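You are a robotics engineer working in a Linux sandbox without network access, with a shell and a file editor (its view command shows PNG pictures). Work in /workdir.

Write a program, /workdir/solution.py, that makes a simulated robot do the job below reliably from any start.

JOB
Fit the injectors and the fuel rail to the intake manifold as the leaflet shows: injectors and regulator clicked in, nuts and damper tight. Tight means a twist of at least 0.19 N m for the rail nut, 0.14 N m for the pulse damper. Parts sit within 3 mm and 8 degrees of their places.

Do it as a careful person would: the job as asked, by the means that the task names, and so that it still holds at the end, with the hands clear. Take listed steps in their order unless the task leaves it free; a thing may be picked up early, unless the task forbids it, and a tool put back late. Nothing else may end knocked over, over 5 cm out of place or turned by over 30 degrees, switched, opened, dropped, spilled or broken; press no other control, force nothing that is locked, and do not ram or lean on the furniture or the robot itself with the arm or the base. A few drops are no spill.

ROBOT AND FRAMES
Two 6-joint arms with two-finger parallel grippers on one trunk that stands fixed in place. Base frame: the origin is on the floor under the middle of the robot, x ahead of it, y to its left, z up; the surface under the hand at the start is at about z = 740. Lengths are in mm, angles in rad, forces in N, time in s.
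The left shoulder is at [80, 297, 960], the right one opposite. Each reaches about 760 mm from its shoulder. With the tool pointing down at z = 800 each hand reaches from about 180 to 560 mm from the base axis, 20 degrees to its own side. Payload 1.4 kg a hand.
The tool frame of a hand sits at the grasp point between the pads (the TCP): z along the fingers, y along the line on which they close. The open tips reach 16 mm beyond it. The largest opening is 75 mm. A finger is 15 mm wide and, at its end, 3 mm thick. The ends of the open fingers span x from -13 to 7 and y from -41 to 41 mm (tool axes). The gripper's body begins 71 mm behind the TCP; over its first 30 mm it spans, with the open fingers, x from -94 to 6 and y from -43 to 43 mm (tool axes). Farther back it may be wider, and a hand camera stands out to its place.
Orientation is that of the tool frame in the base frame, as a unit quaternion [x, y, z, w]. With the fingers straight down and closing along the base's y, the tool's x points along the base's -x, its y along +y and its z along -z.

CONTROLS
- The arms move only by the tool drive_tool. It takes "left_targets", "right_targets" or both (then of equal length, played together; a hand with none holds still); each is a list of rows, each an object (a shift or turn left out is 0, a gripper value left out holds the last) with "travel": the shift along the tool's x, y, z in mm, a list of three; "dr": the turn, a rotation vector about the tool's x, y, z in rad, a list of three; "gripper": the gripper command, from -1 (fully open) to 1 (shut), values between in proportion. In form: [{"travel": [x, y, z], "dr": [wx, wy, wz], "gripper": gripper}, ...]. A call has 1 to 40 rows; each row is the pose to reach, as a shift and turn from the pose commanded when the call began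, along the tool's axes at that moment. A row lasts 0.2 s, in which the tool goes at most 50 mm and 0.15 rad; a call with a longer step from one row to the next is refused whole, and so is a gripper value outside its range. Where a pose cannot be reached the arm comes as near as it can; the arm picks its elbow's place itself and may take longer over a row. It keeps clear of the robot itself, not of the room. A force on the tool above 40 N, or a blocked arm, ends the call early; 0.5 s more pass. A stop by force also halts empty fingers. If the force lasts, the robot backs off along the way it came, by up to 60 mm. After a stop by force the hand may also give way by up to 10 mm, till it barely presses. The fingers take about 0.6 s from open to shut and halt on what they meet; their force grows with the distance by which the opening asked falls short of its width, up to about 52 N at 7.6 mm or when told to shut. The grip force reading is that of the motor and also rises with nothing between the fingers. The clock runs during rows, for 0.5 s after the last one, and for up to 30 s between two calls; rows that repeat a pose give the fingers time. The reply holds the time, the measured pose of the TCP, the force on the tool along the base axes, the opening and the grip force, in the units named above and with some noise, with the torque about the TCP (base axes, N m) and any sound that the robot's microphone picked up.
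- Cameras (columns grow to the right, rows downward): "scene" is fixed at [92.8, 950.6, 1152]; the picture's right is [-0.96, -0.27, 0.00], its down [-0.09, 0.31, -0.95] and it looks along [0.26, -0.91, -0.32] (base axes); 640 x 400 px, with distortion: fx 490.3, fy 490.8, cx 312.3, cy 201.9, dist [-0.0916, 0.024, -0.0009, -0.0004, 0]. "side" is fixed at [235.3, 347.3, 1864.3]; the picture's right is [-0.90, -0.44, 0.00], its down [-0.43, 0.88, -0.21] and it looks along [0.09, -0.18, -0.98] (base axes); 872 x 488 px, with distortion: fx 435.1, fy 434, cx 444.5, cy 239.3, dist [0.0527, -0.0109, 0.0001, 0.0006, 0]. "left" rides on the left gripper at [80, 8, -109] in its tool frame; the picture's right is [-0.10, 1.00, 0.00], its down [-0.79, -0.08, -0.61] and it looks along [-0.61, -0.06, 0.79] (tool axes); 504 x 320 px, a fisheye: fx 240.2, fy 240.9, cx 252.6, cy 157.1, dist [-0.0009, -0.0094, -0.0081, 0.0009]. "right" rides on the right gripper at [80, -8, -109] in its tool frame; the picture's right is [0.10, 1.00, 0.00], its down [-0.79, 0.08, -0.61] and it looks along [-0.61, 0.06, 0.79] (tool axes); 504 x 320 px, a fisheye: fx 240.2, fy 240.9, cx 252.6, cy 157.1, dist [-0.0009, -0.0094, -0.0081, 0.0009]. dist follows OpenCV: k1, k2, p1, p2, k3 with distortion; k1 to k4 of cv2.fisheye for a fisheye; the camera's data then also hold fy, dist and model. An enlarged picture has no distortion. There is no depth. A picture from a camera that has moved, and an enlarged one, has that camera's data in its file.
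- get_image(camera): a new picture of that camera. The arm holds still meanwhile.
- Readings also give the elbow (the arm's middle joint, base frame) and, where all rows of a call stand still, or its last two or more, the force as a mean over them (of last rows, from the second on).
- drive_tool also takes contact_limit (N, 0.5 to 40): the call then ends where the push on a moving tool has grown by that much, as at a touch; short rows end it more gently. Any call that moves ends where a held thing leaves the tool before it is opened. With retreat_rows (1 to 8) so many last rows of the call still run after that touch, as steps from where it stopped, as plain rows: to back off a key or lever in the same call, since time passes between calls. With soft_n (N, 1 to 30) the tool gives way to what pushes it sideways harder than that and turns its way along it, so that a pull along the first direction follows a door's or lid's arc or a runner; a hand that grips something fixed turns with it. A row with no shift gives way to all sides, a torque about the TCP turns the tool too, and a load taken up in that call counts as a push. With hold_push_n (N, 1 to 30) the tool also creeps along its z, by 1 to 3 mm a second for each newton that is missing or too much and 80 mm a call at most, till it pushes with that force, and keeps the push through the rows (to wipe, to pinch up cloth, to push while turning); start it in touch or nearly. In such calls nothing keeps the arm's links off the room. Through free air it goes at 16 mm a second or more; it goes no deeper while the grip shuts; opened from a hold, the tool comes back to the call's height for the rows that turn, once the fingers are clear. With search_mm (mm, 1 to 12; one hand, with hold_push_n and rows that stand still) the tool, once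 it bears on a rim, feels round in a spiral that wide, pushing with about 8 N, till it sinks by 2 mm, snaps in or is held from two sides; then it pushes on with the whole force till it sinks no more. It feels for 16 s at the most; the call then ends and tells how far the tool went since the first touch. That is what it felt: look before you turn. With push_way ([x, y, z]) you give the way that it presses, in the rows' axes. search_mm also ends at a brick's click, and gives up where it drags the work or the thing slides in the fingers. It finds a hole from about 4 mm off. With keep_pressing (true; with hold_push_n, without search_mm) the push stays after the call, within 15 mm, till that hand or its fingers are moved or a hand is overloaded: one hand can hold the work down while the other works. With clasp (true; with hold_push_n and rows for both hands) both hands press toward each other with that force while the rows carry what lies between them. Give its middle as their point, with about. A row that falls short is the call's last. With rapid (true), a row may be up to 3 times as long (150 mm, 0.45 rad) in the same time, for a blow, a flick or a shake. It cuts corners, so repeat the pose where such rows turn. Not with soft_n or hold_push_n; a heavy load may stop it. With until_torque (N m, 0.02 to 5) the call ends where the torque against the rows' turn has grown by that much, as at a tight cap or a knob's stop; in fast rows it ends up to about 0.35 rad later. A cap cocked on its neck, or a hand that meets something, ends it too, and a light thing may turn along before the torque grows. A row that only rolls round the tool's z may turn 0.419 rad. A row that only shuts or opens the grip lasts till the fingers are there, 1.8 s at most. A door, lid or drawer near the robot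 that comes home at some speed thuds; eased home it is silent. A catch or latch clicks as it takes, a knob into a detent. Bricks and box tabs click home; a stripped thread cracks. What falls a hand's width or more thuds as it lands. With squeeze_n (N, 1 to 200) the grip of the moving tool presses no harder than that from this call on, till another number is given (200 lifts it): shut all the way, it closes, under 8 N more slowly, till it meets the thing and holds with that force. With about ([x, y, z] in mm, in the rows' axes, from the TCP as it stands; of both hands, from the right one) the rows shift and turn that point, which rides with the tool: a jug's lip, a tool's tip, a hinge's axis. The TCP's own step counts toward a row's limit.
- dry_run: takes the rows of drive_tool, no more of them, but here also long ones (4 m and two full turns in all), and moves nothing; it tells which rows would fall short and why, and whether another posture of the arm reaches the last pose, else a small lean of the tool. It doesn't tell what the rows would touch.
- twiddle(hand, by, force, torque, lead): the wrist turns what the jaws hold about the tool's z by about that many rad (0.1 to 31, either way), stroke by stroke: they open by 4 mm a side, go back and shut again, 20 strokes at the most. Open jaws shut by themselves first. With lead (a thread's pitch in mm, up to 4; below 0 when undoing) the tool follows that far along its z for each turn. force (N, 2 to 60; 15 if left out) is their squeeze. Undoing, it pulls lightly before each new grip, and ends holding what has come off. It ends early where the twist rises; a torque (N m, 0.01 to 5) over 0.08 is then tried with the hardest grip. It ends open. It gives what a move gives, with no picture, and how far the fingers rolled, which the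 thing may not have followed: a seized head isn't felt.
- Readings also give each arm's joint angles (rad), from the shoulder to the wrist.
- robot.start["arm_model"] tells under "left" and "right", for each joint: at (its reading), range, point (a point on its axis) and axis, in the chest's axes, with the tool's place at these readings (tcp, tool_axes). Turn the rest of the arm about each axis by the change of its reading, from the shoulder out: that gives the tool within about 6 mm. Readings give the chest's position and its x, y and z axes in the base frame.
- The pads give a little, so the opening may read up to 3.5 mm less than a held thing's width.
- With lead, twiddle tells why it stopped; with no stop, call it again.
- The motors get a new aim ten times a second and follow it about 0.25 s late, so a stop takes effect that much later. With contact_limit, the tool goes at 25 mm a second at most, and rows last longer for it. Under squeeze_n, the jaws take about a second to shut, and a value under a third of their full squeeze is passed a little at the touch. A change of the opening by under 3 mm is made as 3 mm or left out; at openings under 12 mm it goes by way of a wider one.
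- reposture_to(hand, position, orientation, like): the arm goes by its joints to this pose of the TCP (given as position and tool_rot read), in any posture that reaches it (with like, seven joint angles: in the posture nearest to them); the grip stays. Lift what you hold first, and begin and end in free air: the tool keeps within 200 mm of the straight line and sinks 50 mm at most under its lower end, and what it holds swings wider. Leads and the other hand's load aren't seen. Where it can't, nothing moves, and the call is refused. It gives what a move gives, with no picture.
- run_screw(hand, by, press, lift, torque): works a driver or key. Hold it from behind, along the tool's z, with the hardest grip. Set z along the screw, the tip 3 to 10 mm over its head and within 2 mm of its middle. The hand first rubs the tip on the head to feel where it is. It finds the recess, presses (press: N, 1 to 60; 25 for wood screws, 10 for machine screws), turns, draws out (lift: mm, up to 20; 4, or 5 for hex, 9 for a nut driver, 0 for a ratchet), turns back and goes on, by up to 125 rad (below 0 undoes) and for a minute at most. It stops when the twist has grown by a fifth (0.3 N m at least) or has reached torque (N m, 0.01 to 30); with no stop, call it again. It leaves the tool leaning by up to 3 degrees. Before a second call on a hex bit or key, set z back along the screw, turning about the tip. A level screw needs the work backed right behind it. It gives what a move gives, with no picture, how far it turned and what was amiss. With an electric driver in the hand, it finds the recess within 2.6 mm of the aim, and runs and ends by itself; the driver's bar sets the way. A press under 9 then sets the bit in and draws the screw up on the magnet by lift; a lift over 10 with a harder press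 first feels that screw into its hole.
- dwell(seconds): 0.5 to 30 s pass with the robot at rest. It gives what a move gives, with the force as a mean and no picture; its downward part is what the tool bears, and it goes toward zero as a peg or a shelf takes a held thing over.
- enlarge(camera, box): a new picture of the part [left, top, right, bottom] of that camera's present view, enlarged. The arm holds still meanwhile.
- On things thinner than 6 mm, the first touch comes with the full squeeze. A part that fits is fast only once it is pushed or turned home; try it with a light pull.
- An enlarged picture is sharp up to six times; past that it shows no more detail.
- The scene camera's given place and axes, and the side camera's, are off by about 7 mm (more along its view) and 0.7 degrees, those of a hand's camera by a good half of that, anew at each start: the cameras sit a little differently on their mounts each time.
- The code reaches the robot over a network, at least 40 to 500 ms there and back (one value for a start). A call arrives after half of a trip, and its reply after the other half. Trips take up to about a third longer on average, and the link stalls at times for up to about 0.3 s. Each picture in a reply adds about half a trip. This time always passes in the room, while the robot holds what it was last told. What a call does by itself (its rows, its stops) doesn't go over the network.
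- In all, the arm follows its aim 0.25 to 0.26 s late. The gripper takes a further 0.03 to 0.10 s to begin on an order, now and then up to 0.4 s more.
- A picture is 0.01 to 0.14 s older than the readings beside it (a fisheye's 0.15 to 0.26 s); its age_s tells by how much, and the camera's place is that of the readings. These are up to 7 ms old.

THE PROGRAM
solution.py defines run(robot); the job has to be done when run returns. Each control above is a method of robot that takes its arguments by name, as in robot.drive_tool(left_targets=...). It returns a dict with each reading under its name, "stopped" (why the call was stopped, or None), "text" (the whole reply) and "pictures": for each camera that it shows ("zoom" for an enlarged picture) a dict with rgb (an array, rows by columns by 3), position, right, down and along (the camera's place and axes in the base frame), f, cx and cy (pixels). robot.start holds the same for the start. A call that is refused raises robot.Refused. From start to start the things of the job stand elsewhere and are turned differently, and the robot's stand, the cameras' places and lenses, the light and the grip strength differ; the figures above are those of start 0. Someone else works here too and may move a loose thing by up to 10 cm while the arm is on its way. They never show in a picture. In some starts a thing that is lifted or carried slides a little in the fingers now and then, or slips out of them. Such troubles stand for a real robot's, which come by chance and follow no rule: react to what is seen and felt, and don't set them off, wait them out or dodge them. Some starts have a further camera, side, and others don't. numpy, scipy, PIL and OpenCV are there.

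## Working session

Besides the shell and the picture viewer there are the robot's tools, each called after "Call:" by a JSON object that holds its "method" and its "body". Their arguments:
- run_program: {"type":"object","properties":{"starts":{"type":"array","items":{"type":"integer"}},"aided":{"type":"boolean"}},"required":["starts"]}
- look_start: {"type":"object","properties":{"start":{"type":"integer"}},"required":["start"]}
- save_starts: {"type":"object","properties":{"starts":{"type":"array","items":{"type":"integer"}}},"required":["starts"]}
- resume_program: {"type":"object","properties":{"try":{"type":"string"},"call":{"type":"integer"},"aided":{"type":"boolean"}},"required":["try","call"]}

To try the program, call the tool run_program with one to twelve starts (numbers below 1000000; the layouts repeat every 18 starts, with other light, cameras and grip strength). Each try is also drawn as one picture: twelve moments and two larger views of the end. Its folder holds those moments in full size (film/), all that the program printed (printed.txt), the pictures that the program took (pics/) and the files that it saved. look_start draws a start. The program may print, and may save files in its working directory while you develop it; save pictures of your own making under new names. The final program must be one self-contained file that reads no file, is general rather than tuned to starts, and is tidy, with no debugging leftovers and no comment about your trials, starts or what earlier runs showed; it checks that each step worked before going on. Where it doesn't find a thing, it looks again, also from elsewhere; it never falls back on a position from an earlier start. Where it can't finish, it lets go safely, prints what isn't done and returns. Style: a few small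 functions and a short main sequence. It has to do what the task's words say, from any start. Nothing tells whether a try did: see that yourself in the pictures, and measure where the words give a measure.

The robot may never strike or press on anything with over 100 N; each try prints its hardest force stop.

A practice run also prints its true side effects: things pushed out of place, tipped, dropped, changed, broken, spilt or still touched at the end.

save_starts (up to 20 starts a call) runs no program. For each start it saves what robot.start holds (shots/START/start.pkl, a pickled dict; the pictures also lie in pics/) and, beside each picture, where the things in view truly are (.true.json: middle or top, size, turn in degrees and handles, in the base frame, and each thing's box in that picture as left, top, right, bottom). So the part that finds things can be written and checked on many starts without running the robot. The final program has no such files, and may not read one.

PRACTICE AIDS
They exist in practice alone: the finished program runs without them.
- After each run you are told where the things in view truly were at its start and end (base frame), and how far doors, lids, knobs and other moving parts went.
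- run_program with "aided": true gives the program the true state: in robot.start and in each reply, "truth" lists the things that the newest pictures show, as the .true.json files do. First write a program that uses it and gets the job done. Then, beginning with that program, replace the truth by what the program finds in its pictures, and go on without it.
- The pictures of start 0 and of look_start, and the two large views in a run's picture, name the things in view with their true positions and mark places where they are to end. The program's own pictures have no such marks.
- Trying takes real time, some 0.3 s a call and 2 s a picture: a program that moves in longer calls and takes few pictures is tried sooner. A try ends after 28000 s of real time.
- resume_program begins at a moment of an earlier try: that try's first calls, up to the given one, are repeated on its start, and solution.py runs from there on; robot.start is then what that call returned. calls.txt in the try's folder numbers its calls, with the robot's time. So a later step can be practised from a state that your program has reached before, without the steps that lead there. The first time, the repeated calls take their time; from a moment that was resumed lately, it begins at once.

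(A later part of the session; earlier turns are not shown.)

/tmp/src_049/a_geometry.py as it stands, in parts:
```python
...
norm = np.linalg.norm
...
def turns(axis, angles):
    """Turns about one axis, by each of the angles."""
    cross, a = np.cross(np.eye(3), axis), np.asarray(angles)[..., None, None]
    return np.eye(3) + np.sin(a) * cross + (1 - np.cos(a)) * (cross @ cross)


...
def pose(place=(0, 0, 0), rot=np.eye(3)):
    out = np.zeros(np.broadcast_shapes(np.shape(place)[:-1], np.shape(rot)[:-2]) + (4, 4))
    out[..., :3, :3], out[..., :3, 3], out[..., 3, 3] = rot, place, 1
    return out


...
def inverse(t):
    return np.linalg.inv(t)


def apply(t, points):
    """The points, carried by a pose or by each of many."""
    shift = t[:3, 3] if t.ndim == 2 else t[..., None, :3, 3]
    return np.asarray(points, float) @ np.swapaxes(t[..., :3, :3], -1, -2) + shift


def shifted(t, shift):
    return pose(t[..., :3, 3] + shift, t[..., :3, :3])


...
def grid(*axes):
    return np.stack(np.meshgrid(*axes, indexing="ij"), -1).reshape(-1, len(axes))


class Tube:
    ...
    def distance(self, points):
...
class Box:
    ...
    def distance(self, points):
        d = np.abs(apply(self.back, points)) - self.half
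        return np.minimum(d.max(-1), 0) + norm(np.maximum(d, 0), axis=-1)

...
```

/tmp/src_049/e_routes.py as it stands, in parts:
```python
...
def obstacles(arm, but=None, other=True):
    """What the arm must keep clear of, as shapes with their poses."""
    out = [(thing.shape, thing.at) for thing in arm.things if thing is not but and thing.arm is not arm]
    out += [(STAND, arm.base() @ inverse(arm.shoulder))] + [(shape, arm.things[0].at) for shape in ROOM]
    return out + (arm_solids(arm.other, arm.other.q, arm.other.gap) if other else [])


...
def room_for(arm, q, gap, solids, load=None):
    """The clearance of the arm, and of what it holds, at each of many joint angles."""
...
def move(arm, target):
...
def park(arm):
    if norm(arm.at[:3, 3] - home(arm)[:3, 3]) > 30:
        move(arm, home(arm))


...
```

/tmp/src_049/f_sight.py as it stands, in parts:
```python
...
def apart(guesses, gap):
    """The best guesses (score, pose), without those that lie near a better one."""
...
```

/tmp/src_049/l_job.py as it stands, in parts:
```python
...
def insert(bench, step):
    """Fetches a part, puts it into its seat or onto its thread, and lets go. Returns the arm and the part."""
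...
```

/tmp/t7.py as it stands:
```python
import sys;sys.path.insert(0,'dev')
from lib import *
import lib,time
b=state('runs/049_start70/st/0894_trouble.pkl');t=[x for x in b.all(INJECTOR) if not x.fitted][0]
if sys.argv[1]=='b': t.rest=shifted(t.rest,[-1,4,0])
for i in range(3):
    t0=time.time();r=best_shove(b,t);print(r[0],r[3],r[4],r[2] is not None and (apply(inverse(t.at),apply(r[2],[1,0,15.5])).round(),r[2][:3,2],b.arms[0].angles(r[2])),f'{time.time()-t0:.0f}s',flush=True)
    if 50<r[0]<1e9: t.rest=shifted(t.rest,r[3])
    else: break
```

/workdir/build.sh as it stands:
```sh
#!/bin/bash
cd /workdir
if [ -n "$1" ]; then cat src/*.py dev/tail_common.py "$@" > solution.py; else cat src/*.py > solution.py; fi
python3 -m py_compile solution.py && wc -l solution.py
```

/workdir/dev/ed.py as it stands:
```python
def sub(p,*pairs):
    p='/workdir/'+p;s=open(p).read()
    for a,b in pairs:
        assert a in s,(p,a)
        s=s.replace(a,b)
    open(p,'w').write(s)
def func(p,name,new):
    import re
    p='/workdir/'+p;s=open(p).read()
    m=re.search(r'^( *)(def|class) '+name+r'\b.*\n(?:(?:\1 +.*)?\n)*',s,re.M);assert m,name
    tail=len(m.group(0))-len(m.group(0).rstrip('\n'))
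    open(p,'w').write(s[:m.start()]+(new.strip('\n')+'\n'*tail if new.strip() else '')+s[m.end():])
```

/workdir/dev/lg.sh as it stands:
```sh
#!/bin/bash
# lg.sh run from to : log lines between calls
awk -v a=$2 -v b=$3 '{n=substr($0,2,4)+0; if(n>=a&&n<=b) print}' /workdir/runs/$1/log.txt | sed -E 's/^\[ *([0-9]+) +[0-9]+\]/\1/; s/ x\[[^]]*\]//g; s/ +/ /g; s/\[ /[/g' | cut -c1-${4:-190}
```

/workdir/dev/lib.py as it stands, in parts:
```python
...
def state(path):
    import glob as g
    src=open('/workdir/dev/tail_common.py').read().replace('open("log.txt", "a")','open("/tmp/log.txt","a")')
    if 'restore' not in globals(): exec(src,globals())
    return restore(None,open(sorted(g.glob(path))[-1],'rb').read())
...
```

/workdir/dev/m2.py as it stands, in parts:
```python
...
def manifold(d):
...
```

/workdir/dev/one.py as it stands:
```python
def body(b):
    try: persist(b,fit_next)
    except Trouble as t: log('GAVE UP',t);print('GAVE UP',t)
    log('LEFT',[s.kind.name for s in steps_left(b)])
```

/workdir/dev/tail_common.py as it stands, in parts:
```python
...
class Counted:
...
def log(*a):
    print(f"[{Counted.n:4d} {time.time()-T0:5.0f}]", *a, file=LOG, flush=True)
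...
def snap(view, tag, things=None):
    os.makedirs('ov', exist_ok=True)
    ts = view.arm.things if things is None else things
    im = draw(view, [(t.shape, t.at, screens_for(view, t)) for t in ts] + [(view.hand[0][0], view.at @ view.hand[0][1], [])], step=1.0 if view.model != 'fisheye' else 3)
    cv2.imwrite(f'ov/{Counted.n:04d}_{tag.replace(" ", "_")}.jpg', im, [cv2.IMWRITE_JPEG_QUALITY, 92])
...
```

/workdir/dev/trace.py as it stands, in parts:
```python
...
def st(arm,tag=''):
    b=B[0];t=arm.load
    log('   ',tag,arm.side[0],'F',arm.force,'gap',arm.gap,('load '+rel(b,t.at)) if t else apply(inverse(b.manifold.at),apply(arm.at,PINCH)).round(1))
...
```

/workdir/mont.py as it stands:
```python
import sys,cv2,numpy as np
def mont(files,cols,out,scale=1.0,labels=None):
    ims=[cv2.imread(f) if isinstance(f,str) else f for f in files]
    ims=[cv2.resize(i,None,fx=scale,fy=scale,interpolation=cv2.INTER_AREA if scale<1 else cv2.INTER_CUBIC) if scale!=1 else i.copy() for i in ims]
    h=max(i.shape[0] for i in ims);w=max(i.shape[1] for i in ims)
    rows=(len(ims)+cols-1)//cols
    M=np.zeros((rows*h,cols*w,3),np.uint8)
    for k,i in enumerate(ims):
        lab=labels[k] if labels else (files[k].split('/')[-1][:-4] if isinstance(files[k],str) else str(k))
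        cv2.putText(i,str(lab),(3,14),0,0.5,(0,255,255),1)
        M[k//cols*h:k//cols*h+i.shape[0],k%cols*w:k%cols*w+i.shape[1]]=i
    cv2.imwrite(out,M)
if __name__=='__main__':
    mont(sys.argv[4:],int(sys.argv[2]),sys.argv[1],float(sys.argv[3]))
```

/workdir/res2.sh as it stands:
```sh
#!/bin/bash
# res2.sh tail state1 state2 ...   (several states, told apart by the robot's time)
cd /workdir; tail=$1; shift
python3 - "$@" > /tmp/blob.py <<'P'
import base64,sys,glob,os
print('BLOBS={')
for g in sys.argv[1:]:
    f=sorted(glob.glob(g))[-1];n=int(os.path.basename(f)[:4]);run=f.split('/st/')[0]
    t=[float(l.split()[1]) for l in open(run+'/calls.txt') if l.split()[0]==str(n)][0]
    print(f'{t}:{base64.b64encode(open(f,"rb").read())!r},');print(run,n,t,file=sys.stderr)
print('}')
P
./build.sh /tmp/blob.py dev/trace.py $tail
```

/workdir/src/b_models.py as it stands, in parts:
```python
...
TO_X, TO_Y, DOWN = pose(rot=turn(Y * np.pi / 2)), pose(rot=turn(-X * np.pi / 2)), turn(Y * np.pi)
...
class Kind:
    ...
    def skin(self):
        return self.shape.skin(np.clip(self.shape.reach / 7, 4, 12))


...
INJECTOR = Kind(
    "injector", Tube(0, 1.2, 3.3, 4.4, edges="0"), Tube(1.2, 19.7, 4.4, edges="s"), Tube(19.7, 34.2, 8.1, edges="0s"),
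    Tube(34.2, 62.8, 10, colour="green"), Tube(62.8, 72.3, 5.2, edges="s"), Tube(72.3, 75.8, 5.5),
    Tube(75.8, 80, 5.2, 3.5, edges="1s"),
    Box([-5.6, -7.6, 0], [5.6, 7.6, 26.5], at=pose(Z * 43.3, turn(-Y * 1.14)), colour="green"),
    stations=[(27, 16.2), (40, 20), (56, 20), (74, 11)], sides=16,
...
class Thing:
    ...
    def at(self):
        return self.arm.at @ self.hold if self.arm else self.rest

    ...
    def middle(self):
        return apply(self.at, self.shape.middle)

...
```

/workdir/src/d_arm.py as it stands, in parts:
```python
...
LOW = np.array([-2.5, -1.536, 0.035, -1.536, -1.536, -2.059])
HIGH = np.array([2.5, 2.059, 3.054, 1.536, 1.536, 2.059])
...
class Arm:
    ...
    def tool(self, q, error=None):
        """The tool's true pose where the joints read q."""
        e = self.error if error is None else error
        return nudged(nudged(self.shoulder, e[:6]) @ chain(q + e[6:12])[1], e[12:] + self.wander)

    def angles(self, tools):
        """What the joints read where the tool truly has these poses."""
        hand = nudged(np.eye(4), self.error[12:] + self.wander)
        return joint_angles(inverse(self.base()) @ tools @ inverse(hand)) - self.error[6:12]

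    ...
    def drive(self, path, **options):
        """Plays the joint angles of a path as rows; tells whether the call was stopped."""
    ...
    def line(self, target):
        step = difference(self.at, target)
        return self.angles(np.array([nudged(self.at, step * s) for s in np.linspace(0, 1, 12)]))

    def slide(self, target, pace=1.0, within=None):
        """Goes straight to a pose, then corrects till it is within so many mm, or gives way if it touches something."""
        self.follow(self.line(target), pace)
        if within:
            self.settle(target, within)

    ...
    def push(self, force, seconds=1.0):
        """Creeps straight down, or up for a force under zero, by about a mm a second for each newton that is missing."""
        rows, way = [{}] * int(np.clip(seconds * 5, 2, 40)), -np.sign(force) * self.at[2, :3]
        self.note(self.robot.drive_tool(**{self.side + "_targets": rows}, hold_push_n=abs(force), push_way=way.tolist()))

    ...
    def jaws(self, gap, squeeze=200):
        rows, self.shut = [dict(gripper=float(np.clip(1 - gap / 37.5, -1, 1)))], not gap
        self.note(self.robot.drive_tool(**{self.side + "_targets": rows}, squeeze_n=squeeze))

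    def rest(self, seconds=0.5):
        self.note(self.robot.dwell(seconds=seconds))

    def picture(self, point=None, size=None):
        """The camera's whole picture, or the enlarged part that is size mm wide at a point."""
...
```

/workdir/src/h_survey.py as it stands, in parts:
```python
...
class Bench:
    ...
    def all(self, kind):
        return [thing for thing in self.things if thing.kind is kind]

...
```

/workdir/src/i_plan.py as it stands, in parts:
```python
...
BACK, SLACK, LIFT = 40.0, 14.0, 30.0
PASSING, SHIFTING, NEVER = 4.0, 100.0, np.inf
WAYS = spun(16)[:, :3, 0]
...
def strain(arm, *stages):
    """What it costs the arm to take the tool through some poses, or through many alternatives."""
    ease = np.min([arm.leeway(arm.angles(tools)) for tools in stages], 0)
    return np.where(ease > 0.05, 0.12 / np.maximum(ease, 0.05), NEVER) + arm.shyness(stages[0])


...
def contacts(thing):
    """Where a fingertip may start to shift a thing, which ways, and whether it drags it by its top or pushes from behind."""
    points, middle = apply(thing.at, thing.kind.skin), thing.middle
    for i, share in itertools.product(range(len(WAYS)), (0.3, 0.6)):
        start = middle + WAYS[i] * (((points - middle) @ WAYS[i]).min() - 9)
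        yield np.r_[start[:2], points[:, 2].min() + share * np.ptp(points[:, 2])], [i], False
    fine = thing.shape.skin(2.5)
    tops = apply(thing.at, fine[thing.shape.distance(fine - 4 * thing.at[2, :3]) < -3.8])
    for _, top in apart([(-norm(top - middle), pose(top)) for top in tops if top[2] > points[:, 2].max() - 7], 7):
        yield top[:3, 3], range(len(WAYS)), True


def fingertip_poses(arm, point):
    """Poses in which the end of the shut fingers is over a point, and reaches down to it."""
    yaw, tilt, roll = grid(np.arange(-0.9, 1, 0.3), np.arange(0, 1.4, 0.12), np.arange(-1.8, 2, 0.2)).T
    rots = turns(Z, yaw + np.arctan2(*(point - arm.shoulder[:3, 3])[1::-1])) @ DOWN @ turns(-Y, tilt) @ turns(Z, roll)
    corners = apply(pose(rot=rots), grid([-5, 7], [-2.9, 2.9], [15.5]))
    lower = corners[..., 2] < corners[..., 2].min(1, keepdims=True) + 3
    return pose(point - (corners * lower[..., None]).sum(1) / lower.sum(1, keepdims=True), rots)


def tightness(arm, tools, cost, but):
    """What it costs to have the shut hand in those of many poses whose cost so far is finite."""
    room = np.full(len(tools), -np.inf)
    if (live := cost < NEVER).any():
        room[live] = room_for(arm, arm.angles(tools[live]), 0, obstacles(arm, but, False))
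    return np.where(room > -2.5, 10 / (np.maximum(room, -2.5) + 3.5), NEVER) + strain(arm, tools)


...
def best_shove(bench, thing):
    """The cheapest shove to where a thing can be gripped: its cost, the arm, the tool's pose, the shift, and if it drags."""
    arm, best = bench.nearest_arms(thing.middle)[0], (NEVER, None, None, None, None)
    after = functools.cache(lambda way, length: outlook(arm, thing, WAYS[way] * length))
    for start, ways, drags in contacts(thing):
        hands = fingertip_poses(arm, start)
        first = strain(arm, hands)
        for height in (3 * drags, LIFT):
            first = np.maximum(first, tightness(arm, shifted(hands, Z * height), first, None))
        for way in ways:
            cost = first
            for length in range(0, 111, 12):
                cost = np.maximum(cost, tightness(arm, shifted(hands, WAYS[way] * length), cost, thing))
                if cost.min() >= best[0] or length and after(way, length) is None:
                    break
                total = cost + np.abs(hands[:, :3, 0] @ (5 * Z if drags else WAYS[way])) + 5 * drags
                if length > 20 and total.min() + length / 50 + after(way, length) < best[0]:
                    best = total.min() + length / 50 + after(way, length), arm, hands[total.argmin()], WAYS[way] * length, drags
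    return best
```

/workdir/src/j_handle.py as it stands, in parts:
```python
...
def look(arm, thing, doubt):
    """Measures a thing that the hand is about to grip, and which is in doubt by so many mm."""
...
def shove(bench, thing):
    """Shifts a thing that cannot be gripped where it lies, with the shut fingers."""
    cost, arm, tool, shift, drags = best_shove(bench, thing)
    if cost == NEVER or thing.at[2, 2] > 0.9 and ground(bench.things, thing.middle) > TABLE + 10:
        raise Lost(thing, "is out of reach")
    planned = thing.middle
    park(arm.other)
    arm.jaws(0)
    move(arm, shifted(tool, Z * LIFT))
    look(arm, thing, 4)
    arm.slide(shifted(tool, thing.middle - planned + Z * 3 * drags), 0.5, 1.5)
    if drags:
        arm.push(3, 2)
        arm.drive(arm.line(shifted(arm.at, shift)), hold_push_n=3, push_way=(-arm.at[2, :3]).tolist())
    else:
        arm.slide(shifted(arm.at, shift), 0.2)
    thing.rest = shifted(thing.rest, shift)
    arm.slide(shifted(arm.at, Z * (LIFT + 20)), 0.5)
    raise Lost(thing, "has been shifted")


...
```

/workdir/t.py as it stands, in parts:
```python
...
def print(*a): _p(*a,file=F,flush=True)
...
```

View /tmp/m.png

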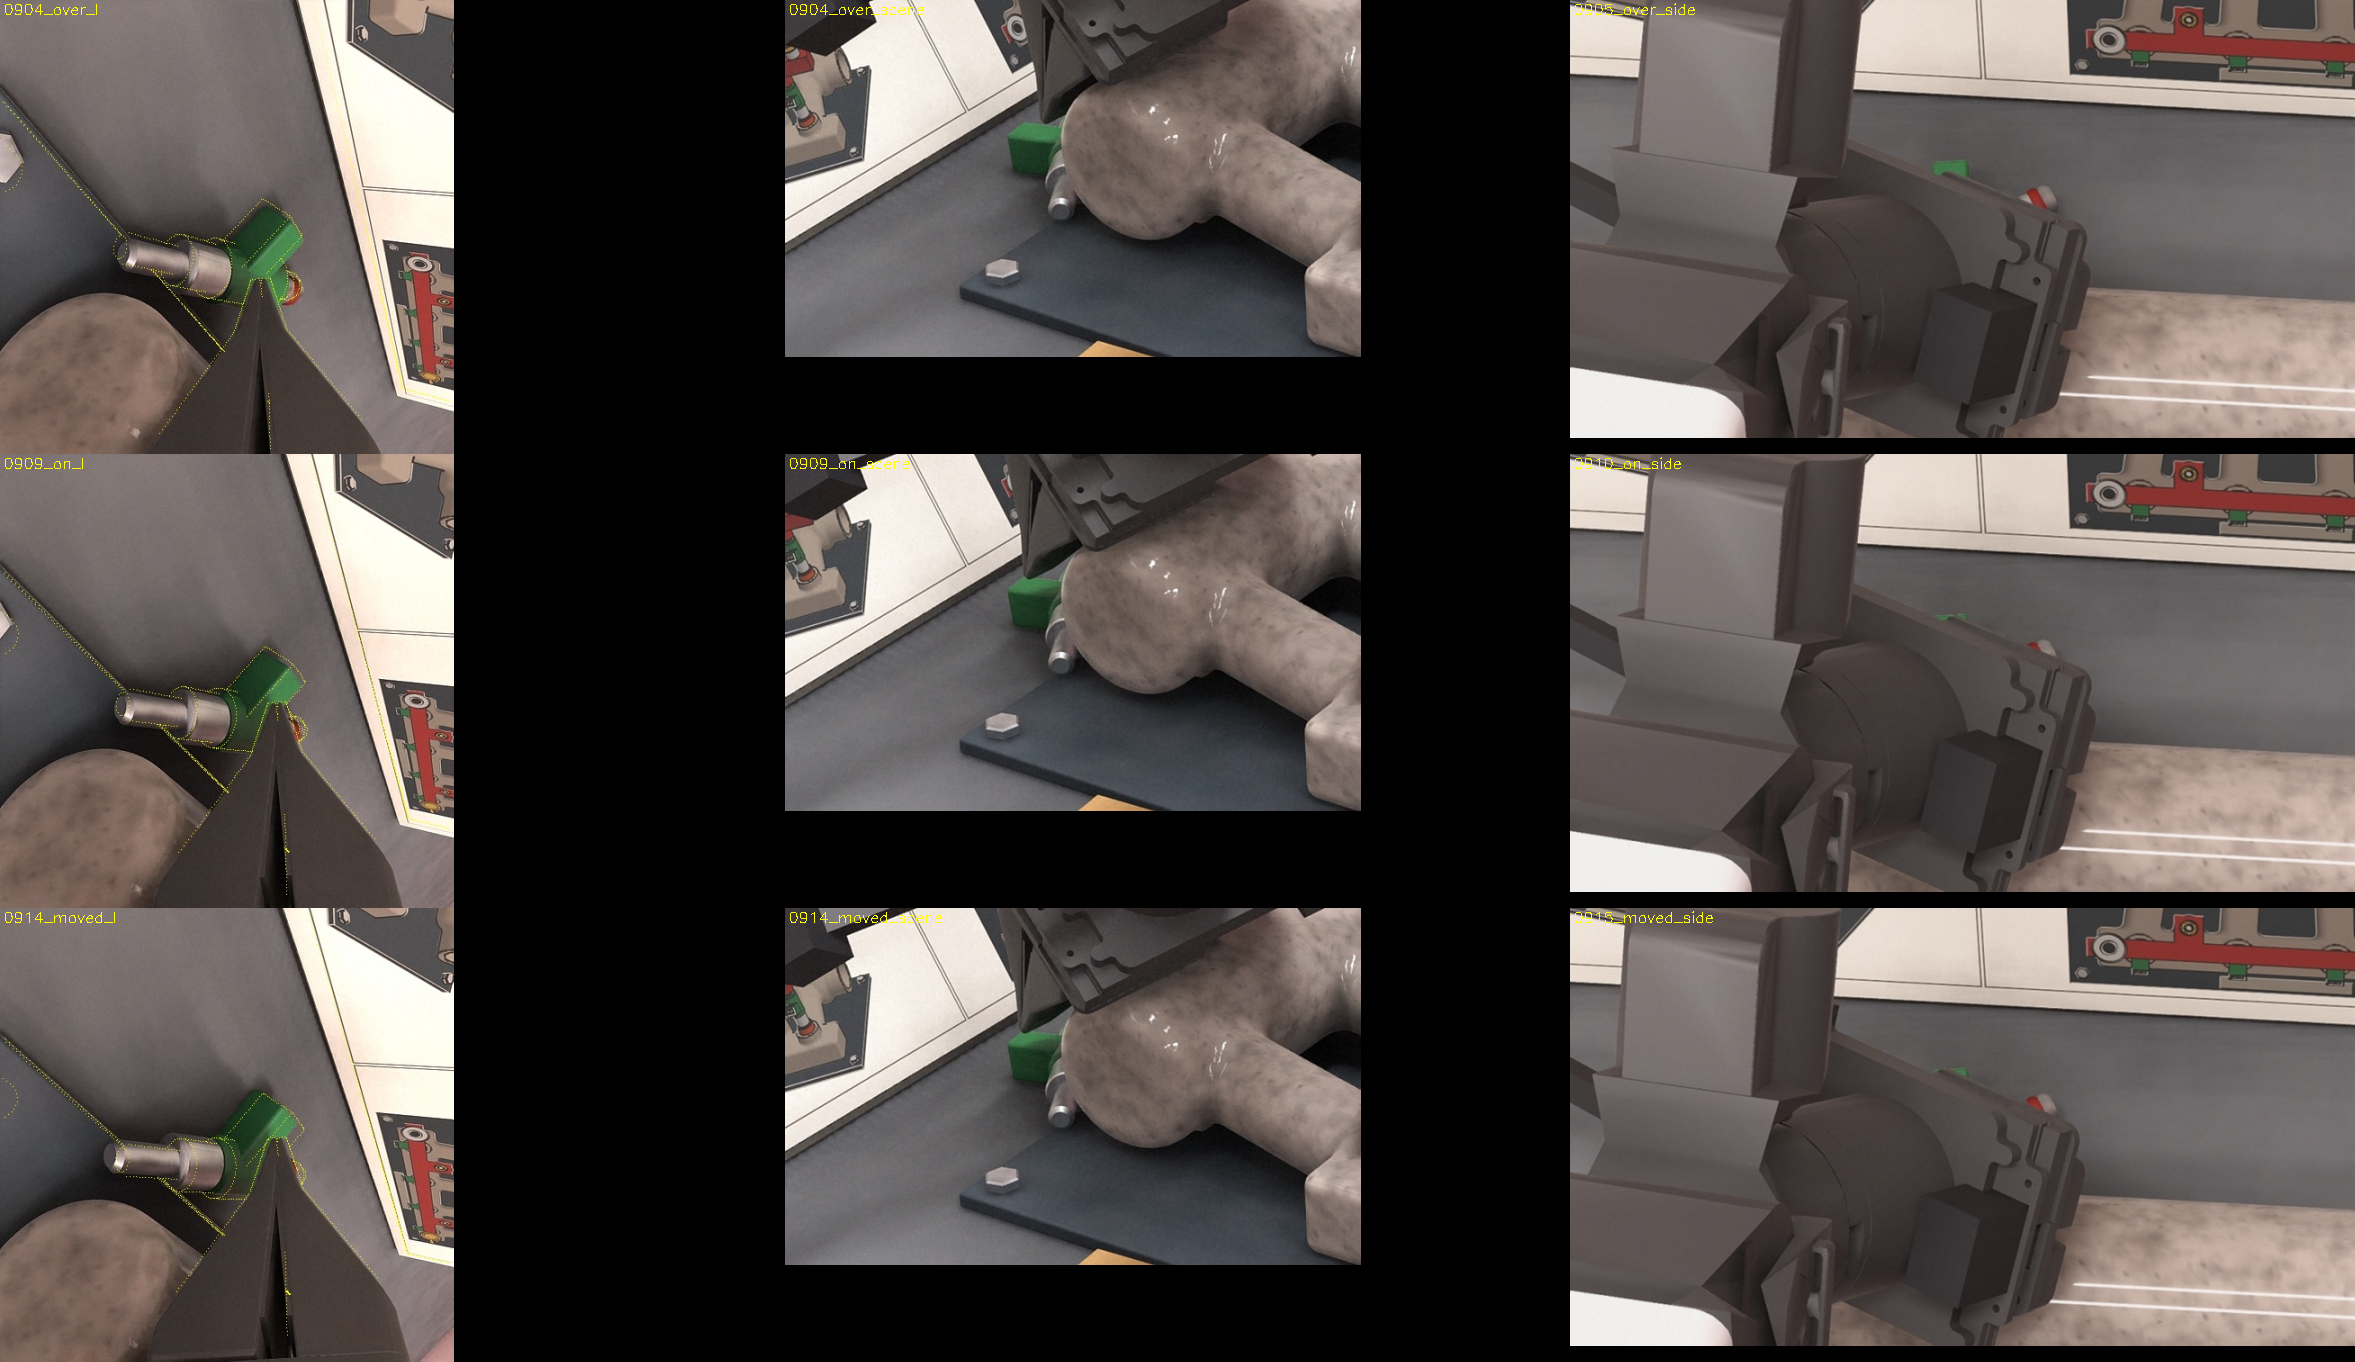

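```bash
cd /workdir && cat > /tmp/t8.py <<'E'
import sys;sys.path.insert(0,'dev')
from lib import *
import lib,time
b=state('runs/049_start70/st/0894_trouble.pkl')
thing=[x for x in b.all(INJECTOR) if not x.fitted][0];arm=b.arms[0];thing.rest=shifted(thing.rest,[-.5,5,0])
M=inverse(b.manifold.at);rng=np.random.default_rng(0)
def hands_at(point,p):
    yaw,tilt,roll=p.T
    rots = turns(Z, yaw + np.arctan2(*(point - arm.shoulder[:3, 3])[1::-1])) @ DOWN @ turns(-Y, tilt) @ turns(Z, roll)
    corners = apply(pose(rot=rots), grid([-5, 7], [-2.9, 2.9], [15.5]))
    lower = corners[..., 2] < corners[..., 2].min(1, keepdims=True) + 3
    return pose(point - (corners * lower[..., None]).sum(1) / lower.sum(1, keepdims=True), rots)
def best(point,but,qmin):
    p=rng.uniform([-1.5,0,-3],[1.5,1.4,3],(6000,3));out=(-99,None)
    for it in range(4):
        h=hands_at(point,p);q=arm.angles(h)
        ok=(np.minimum(q-LOW,HIGH-q).min(1)>.05)&(q[:,2]>qmin)&(abs(q[:,4])<1.25)
        p,h,q=p[ok][:900],h[ok][:900],q[ok][:900]
        r=room_for(arm,q,0,obstacles(arm,but,False));o=np.argsort(-r)[:12]
        if r[o[0]]>out[0]: out=(r[o[0]].round(1),h[o[0]][:3,2],q[o[0]],p[o[0]])
        p=(p[o,None]+rng.normal(0,[.15,.05,.2],(12,60,3))/(1+it)).reshape(-1,3)
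    return out
C=thing.shape[-1]
pts={f'h{h}':(apply(thing.at,Z*h)+Z*r,thing) for h,r in ((4,4.4),(12,4.4),(25,8.1),(37,10),(48,10),(60,10))}
pts['conn']=(apply(thing.at@C.at,[0,0,8])+Z*7.6,thing)
pts['behind']=(apply(b.manifold.at,[192,100,13]),None);pts['end']=(apply(b.manifold.at,[191,72,10]),None)
for k,(p,but) in pts.items(): print(k,apply(M,p).round(),*best(p,but,float(sys.argv[1])),flush=True)
E
(OMP_NUM_THREADS=1 python3 /tmp/t8.py .55 > /tmp/o1 2>&1 &  OMP_NUM_THREADS=1 python3 /tmp/t8.py .34 > /tmp/o2 2>&1; wait); cat /tmp/o1 /tmp/o2
```

```text
h4 [147. 146.  16.] 1.6 [ 0.56 -0.65 -0.51] [ 0.15  1.48  0.6   0.4   0.82 -0.57] [-0.78  1.03 -1.27]
h12 [151. 139.  16.] 0.3 [ 0.56 -0.75 -0.36] [ 0.16  1.56  0.58  0.18  0.98 -0.68] [-0.82  1.21 -1.29]
h25 [158. 128.  19.] -3.0 [ 0.72  0.47 -0.5 ] [-0.32  1.32  0.87  0.18 -0.74  0.07] [0.69 1.04 0.62]
h37 [164. 118.  21.] -0.2 [ 0.34 -0.5  -0.8 ] [-0.07  1.36  0.56  0.84  0.51  1.84] [-0.85  0.65  1.03]
h48 [170. 108.  21.] 0.6 [ 0.47  0.09 -0.88] [-0.12  1.36  0.55  0.81 -0.14 -1.74] [ 0.34  0.5  -1.48]
h60 [176.  98.  21.] -2.1 [ 0.61 -0.44 -0.66] [-0.05  1.39  0.58  0.46  0.42  0.07] [-0.47  0.85 -0.35]
conn [188. 114.  17.] -1.2 [ 0.66 -0.3  -0.68] [-0.07  1.4   0.56  0.45  0.26  0.11] [-0.3   0.82 -0.15]
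behind [192. 100.  13.] -3.0 [ 0.8  -0.25 -0.54] [-0.07  1.25  1.04 -0.08  0.19 -0.47] [-0.15  1.   -0.6 ]
end [191.  72.  10.] -3.0 [ 0.88  0.29 -0.39] [-0.41  1.5   0.79 -0.17 -0.65  1.08] [0.51 1.17 1.39]
h4 [147. 146.  16.] 1.7 [ 0.53 -0.67 -0.52] [ 0.15  1.57  0.4   0.54  0.83 -0.52] [-0.81  1.03 -1.27]
h12 [151. 139.  16.] 0.5 [ 0.54 -0.76 -0.37] [ 0.16  1.63  0.41  0.32  0.99 -0.63] [-0.85  1.19 -1.28]
h25 [158. 128.  19.] -2.0 [ 0.35 -0.75 -0.57] [0.05 1.51 0.35 0.83 0.87 1.28] [-1.02  0.97  0.33]
h37 [164. 118.  21.] 0.4 [ 0.31 -0.55 -0.78] [-0.05  1.46  0.36  0.97  0.57  1.87] [-0.93  0.68  0.97]
h48 [170. 108.  21.] 1.6 [ 0.45  0.11 -0.89] [-0.12  1.44  0.39  0.92 -0.16 -1.74] [ 0.38  0.48 -1.43]
h60 [176.  98.  21.] 0.4 [ 0.6  -0.39 -0.7 ] [-0.07  1.47  0.39  0.61  0.36  0.06] [-0.42  0.8  -0.33]
conn [188. 114.  17.] 0.6 [ 0.64 -0.46 -0.62] [-0.01  1.52  0.37  0.51  0.48 -0.06] [-0.5   0.91 -0.49]
behind [192. 100.  13.] -3.0 [ 0.86 -0.12 -0.5 ] [-0.1   1.21  1.19 -0.26  0.04 -0.73] [ 0.01  1.05 -0.77]
end [191.  72.  10.] -3.0 [ 0.88  0.29 -0.39] [-0.41  1.5   0.79 -0.17 -0.65  1.08] [0.51 1.17 1.39]
```

```bash
cd /workdir && cat > /tmp/e7.py <<'E'
import sys;sys.path.insert(0,'dev')
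from ed import *
sub('src/i_plan.py',
('grid(np.arange(-0.9, 1, 0.3), np.arange(0, 1.4, 0.12), np.arange(-1.8, 2, 0.2)).T','grid(np.arange(-0.9, 1, 0.18), np.arange(0, 1.3, 0.05), np.arange(-2, 2.1, 0.2)).T'),
('10 / (np.maximum(room, -2.5) + 3.5)','30 / (np.maximum(room, -2.5) + 3.5)'),
('''        for way in ways:
            cost = first
''','''        hands, first = hands[np.argsort(first)[:100]], np.sort(first)[:100]
        for way in ways:
            cost = first
'''))
E
python3 /tmp/e7.py; (OMP_NUM_THREADS=1 python3 /tmp/t7.py a > /tmp/o1 2>&1 &  OMP_NUM_THREADS=1 python3 /tmp/t7.py b > /tmp/o2 2>&1; wait); cat /tmp/o1 /tmp/o2
```

```text
90.32506837395198 [  0. 108.   0.] True (array([ -1., -11.,  41.]), array([ 0.41, -0.33, -0.85]), array([-0.14,  1.33,  0.61,  0.76,  0.28,  1.69])) 19s
8.229440309023945 [-16.97  16.97   0.  ] False (array([-21.,  -6.,  86.]), array([ 0.72, -0.01, -0.7 ]), array([ 0.06,  1.3 ,  0.93,  0.18,  0.06, -1.54])) 48s
25.866883711021707 [ 0. 72.  0.] True (array([ -1., -11.,  41.]), array([ 0.41, -0.33, -0.85]), array([-0.13,  1.32,  0.64,  0.75,  0.28,  1.69])) 20s
```

```bash
cd /workdir && cat > dev/x.py <<'E'
def body(b):
    thing=[x for x in b.all(INJECTOR) if not x.fitted][0];thing.rest=shifted(thing.rest,[-.5,4.5,0]);arm=b.arms[0]
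    def pics(tag):
        arm.rest();snap(arm.picture(thing.middle,130),tag+'_l');st(arm,tag);log([t['centre']+[t['yaw']] for t in arm.robot.truth if t['name']=='fuel injector' and t['centre'][0]>600])
        cv2.imwrite(f'ov/{Counted.n:04d}_{tag}_s.jpg',arm.robot.enlarge(camera='scene',box=[180,215,260,280])['pictures']['zoom']['rgb'][...,::-1])
        log('   room',[room_for(arm,arm.q[None],0,[(t.shape,t.at)]).round(1) for t in (b.manifold,thing)])
    park(arm.other);arm.jaws(0)
    for h,r in ((48,10),):
        start=apply(thing.at,Z*h)+Z*r;hands=fingertip_poses(arm,start);hands=hands[strain(arm,hands)<NEVER]
        room=room_for(arm,arm.angles(hands),0,obstacles(arm,thing,False));tool=hands[room.argmax()];log(h,room.max(),tool[:3,2],arm.angles(tool))
        planned=thing.middle
        move(arm,shifted(tool,Z*LIFT));look(arm,thing,4)
        arm.slide(shifted(tool,thing.middle-planned+Z*5),0.5,1);pics('over')
        arm.push(3,3);pics('on')
        arm.drive(arm.line(shifted(arm.at,Y*30)),hold_push_n=3,push_way=(-arm.at[2,:3]).tolist());pics('moved')
        arm.drive(arm.line(shifted(arm.at,Y*50)),hold_push_n=3,push_way=(-arm.at[2,:3]).tolist());pics('moved2')
E
./res2.sh dev/x.py 'runs/049_start70/st/0894_trouble.pkl'
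```

```text
2527 solution.pyruns/049_start70 894 1270.2
```

Call:
{"method": "resume_program", "body": {"try": "runs/049_start70", "call": 894, "aided": true}}

```text
start 70: the program ran to its end; ended at 1307 s after 26 calls; force stops 0; side effects: none; picture: runs/053_start70/film.png
truly, at the start (base frame, mm): injector seal middle [391.0, 428.0, 772.0], turned -87.0 degrees; injector seal middle [417.0, 397.0, 772.0], turned -87.0 degrees; injector seal middle [395.0, 364.0, 772.0], turned -87.0 degrees; injector seal middle [420.0, 334.0, 772.0], turned -87.0 degrees; rail spacer middle [403.0, -139.0, 783.0], turned -99.0 degrees; rail spacer middle [395.0, -188.0, 783.0], turned -99.0 degrees; fuel rail middle [393.0, 100.0, 777.0], turned -86.0 degrees; fuel injector middle [455.0, 252.0, 749.0], turned 161.0 degrees; fuel injector middle [697.0, 215.0, 750.0], turned 21.0 degrees; fuel injector middle [664.0, 382.0, 749.0], turned -83.0 degrees; fuel injector middle [648.0, 471.0, 749.0], turned 96.0 degrees; rail nut middle [462.0, -147.0, 771.0], turned -99.0 degrees; rail nut middle [455.0, -197.0, 771.0], turned -99.0 degrees; pressure regulator middle [534.0, -334.0, 758.0], turned -85.0 degrees; pulse damper middle [419.0, -235.0, 781.0], turned -99.0 degrees; yellow nut driver middle [533.0, -246.0, 808.0], turned -99.0 degrees
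truly, at the end (base frame, mm): injector seal middle [526.0, 144.0, 789.0], turned -143.0 degrees; injector seal middle [525.0, 56.0, 789.0], turned 80.0 degrees; injector seal middle [525.0, 232.0, 789.0], turned 66.0 degrees; injector seal middle [525.0, -32.0, 789.0], turned -73.0 degrees; rail spacer middle [403.0, -139.0, 783.0], turned -99.0 degrees; rail spacer middle [395.0, -188.0, 783.0], turned -99.0 degrees; fuel rail middle [392.0, 100.0, 777.0], turned -83.0 degrees; fuel injector middle [516.0, -32.0, 816.0], turned -92.0 degrees; fuel injector middle [697.0, 215.0, 750.0], turned 21.0 degrees; fuel injector middle [516.0, 232.0, 816.0], turned -89.0 degrees; fuel injector middle [516.0, 56.0, 816.0], turned -90.0 degrees; rail nut middle [462.0, -147.0, 771.0], turned -99.0 degrees; rail nut middle [455.0, -197.0, 771.0], turned -99.0 degrees; pressure regulator middle [534.0, -334.0, 758.0], turned -85.0 degrees; pulse damper middle [419.0, -235.0, 781.0], turned -99.0 degrees; leaflet middle [842.0, 202.0, 873.0], turned -90.0 degrees
```

```bash
cd /workdir && dev/lg.sh 053_start70 0 1300 | cut -c1-150 | grep -v truth; python3 mont.py /tmp/m.png 4 0.6 $(ls runs/053_start70/ov/*_{over,on,moved,moved2}_l*) $(ls runs/053_start70/ov/*_{over,on,moved,moved2}_s*)
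```

```text
896 48 -1.368570583184943 [0.48 0.02 -0.88] [-0.1 1.34 0.62 0.74 -0.06 -1.7 ]
900 look left injector 0.64 moved [3.9 -1.6 -0.9] [149.2 147.6 10.9] z[0.5 -0.86 -0.02]
907 over l F [1.1 -0.1 1.2] gap 0.0 [170.9 106.6 30.9]
907 [[697.0, 215.0, 750.0, 21.0]]
908 room [array([4.4]), array([4.9])]
909 push3 l F [0.5 1.3 4. ] gap 0.0 [175.6 106.6 26. ]
911 on l F [0.3 0.6 3.9] gap 0.0 [174.8 106.6 25.8]
911 [[697.0, 215.0, 750.0, 21.0]]
912 room [array([-2.8]), array([0.1])]
915 moved l F [3. -3.1 4.4] gap 0.0 [176.8 125.4 22.5]
915 [[697.0, 215.0, 750.0, 21.0]]
916 room [array([-7.2]), array([3.1])]
919 moved2 l F [1.1 -0.4 0.6] gap 0.0 [160.5 184.3 6.3]
919 [[697.0, 215.0, 750.0, 21.0]]
920 room [array([0.2]), array([0.2])]
```

View /tmp/m.png

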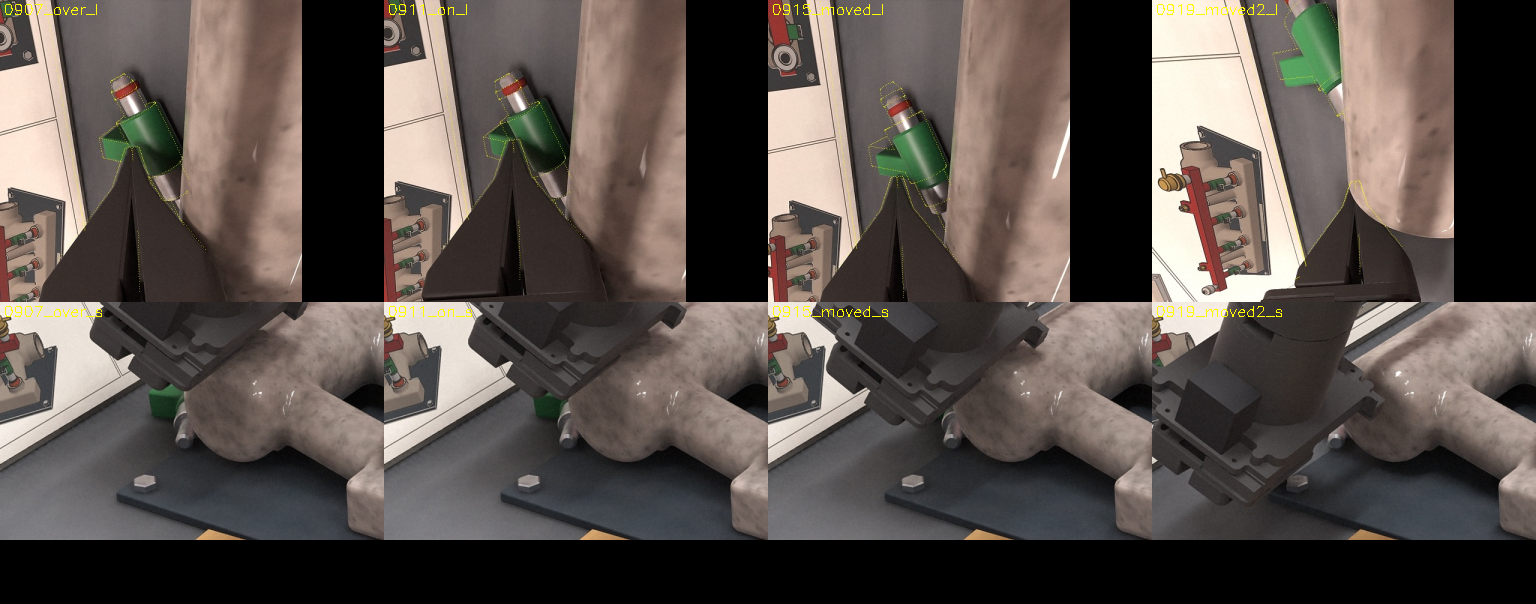

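```bash
cd /workdir && sed -i 's/thing.middle-planned+Z\*5),0.5,1)/thing.middle-planned+Z*5+X*6-Y*2),0.5,1)/; s/arm.push(3,3)/arm.push(7,3)/; s/hold_push_n=3/hold_push_n=7/g' dev/x.py && ./res2.sh dev/x.py 'runs/049_start70/st/0894_trouble.pkl'
```

```text
2527 solution.pyruns/049_start70 894 1270.2
```

Call:
{"method": "resume_program", "body": {"try": "runs/049_start70", "call": 894, "aided": true}}

```text
start 70: the program ran to its end; ended at 1307 s after 26 calls; force stops 0; side effects: fr injector1 is still touched; picture: runs/054_start70/film.png
truly, at the start (base frame, mm): injector seal middle [391.0, 428.0, 772.0], turned -87.0 degrees; injector seal middle [417.0, 397.0, 772.0], turned -87.0 degrees; injector seal middle [395.0, 364.0, 772.0], turned -87.0 degrees; injector seal middle [420.0, 334.0, 772.0], turned -87.0 degrees; rail spacer middle [403.0, -139.0, 783.0], turned -99.0 degrees; rail spacer middle [395.0, -188.0, 783.0], turned -99.0 degrees; fuel rail middle [393.0, 100.0, 777.0], turned -86.0 degrees; fuel injector middle [455.0, 252.0, 749.0], turned 161.0 degrees; fuel injector middle [697.0, 215.0, 750.0], turned 21.0 degrees; fuel injector middle [664.0, 382.0, 749.0], turned -83.0 degrees; fuel injector middle [648.0, 471.0, 749.0], turned 96.0 degrees; rail nut middle [462.0, -147.0, 771.0], turned -99.0 degrees; rail nut middle [455.0, -197.0, 771.0], turned -99.0 degrees; pressure regulator middle [534.0, -334.0, 758.0], turned -85.0 degrees; pulse damper middle [419.0, -235.0, 781.0], turned -99.0 degrees; yellow nut driver middle [533.0, -246.0, 808.0], turned -99.0 degrees
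truly, at the end (base frame, mm): injector seal middle [526.0, 144.0, 789.0], turned -143.0 degrees; injector seal middle [525.0, 56.0, 789.0], turned 80.0 degrees; injector seal middle [525.0, 232.0, 789.0], turned 66.0 degrees; injector seal middle [525.0, -32.0, 789.0], turned -73.0 degrees; rail spacer middle [403.0, -139.0, 783.0], turned -99.0 degrees; rail spacer middle [395.0, -188.0, 783.0], turned -99.0 degrees; fuel rail middle [392.0, 100.0, 777.0], turned -83.0 degrees; fuel injector middle [516.0, -32.0, 816.0], turned -92.0 degrees; fuel injector middle [706.0, 271.0, 749.0], turned 52.0 degrees; fuel injector middle [516.0, 232.0, 816.0], turned -89.0 degrees; fuel injector middle [516.0, 56.0, 816.0], turned -90.0 degrees; rail nut middle [462.0, -147.0, 771.0], turned -99.0 degrees; rail nut middle [455.0, -197.0, 771.0], turned -99.0 degrees; pressure regulator middle [534.0, -334.0, 758.0], turned -85.0 degrees; pulse damper middle [419.0, -235.0, 781.0], turned -99.0 degrees; leaflet middle [842.0, 202.0, 873.0], turned -90.0 degrees
```

```bash
cd /workdir && dev/lg.sh 054_start70 0 1300 | cut -c1-150 | grep -v truth; python3 mont.py /tmp/m.png 4 0.6 $(ls runs/054_start70/ov/*_{over,on,moved,moved2}_l*)
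```

```text
896 48 -1.368570583184943 [0.48 0.02 -0.88] [-0.1 1.34 0.62 0.74 -0.06 -1.7 ]
900 look left injector 0.64 moved [3.5 -1.5 -1.2] [148.8 147.7 10.6] z[0.5 -0.86 -0.02]
907 over l F [3.8 -0.4 1.5] gap 0.0 [176.2 103.8 30.6]
907 [[697.0, 215.0, 750.0, 21.0]]
908 room [array([2.]), array([5.1])]
909 push7 l F [-4.2 2. 11.3] gap 0.0 [181.4 105.4 19.8]
911 on l F [-4.4 1.9 11.1] gap 0.0 [180.7 105.5 19.9]
911 [[697.0, 215.0, 750.0, 21.0]]
912 room [array([-11.]), array([-3.2])]
915 moved l F [-2.6 -1.7 6.2] gap 0.0 [182.2 123.7 20.8]
915 [[700.0, 224.0, 749.0, 22.0]]
916 room [array([-10.8]), array([2.4])]
919 moved2 l F [1.5 -2.5 6.5] gap 0.0 [185.9 171.1 20.1]
919 [[706.0, 270.0, 749.0, 53.0]]
920 room [array([5.8]), array([13.8])]
```

View /tmp/m.png

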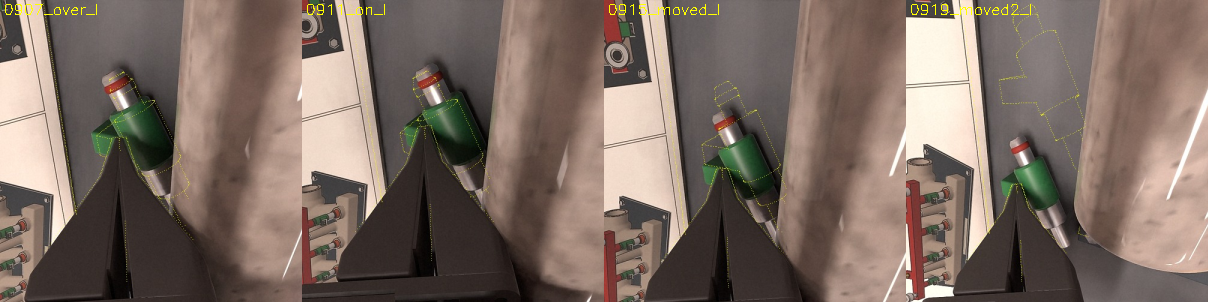

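```bash
cd /workdir && cat > /tmp/e8.py <<'E'
import sys;sys.path.insert(0,'dev')
from ed import *
sub('src/i_plan.py',
('''    fine = thing.shape.skin(2.5)
    tops = apply(thing.at, fine[thing.shape.distance(fine - 4 * thing.at[2, :3]) < -3.8])
    for _, top in apart([(-norm(top - middle), pose(top)) for top in tops if top[2] > points[:, 2].max() - 7], 7):
        yield top[:3, 3], range(len(WAYS)), True
''','''    tops = apply(thing.at, thing.shape.skin(2))
    around = apply(inverse(thing.at), tops[:, None] + 4 * WAYS)
    flat = np.abs(thing.shape.distance(around.reshape(-1, 3))).reshape(len(tops), -1).max(1) < 0.55
    for _, top in apart([(-norm(top - middle), pose(top)) for top in tops[flat & (tops[:, 2] > middle[2])]], 5)[:4]:
        yield top[:3, 3] + Z * 5, range(len(WAYS)), True
'''),
('''and whether it drags it by its top or pushes from behind."""''','''and if it drags it by a flat top or pushes from behind."""'''),
('for height in (3 * drags, LIFT):','for height in (0, LIFT):'))
sub('src/j_handle.py',
('''    arm.slide(shifted(tool, thing.middle - planned + Z * 3 * drags), 0.5, 1.5)
    if drags:
        arm.push(3, 2)
        arm.drive(arm.line(shifted(arm.at, shift)), hold_push_n=3, push_way=(-arm.at[2, :3]).tolist())
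''','''    arm.slide(shifted(tool, thing.middle - planned), 0.5, 1)
    arm.mishaps.append(tool)
    if drags:
        arm.push(7, 2)
        arm.drive(arm.line(shifted(arm.at, shift)), hold_push_n=7, push_way=(-arm.at[2, :3]).tolist())
'''))
E
python3 /tmp/e8.py; (OMP_NUM_THREADS=1 python3 /tmp/t7.py a > /tmp/o1 2>&1 &  OMP_NUM_THREADS=1 python3 /tmp/t7.py b > /tmp/o2 2>&1; wait); cat /tmp/o1 /tmp/o2; ./res2.sh dev/one.py 'runs/049_start70/st/0894_trouble.pkl'
```

```text
112.00241936254722 [ 0. 96.  0.] True (array([-13., -17.,  50.]), array([ 0.63, -0.34, -0.7 ]), array([-0.09,  1.35,  0.63,  0.46,  0.29,  0.31])) 17s
8.279510215090639 [  9.18 -22.17   0.  ] False (array([-20.,  -7.,  -7.]), array([ 0.72, -0.21, -0.66]), array([ 0.22,  1.21,  1.04,  0.17,  0.37, -0.64])) 35s
28.943431271646357 [ 0. 72.  0.] True (array([-19., -17.,  52.]), array([ 0.68, -0.22, -0.7 ]), array([-0.1 ,  1.32,  0.68,  0.4 ,  0.15,  0.16])) 18s
2517 solution.pyruns/049_start70 894 1270.2
```

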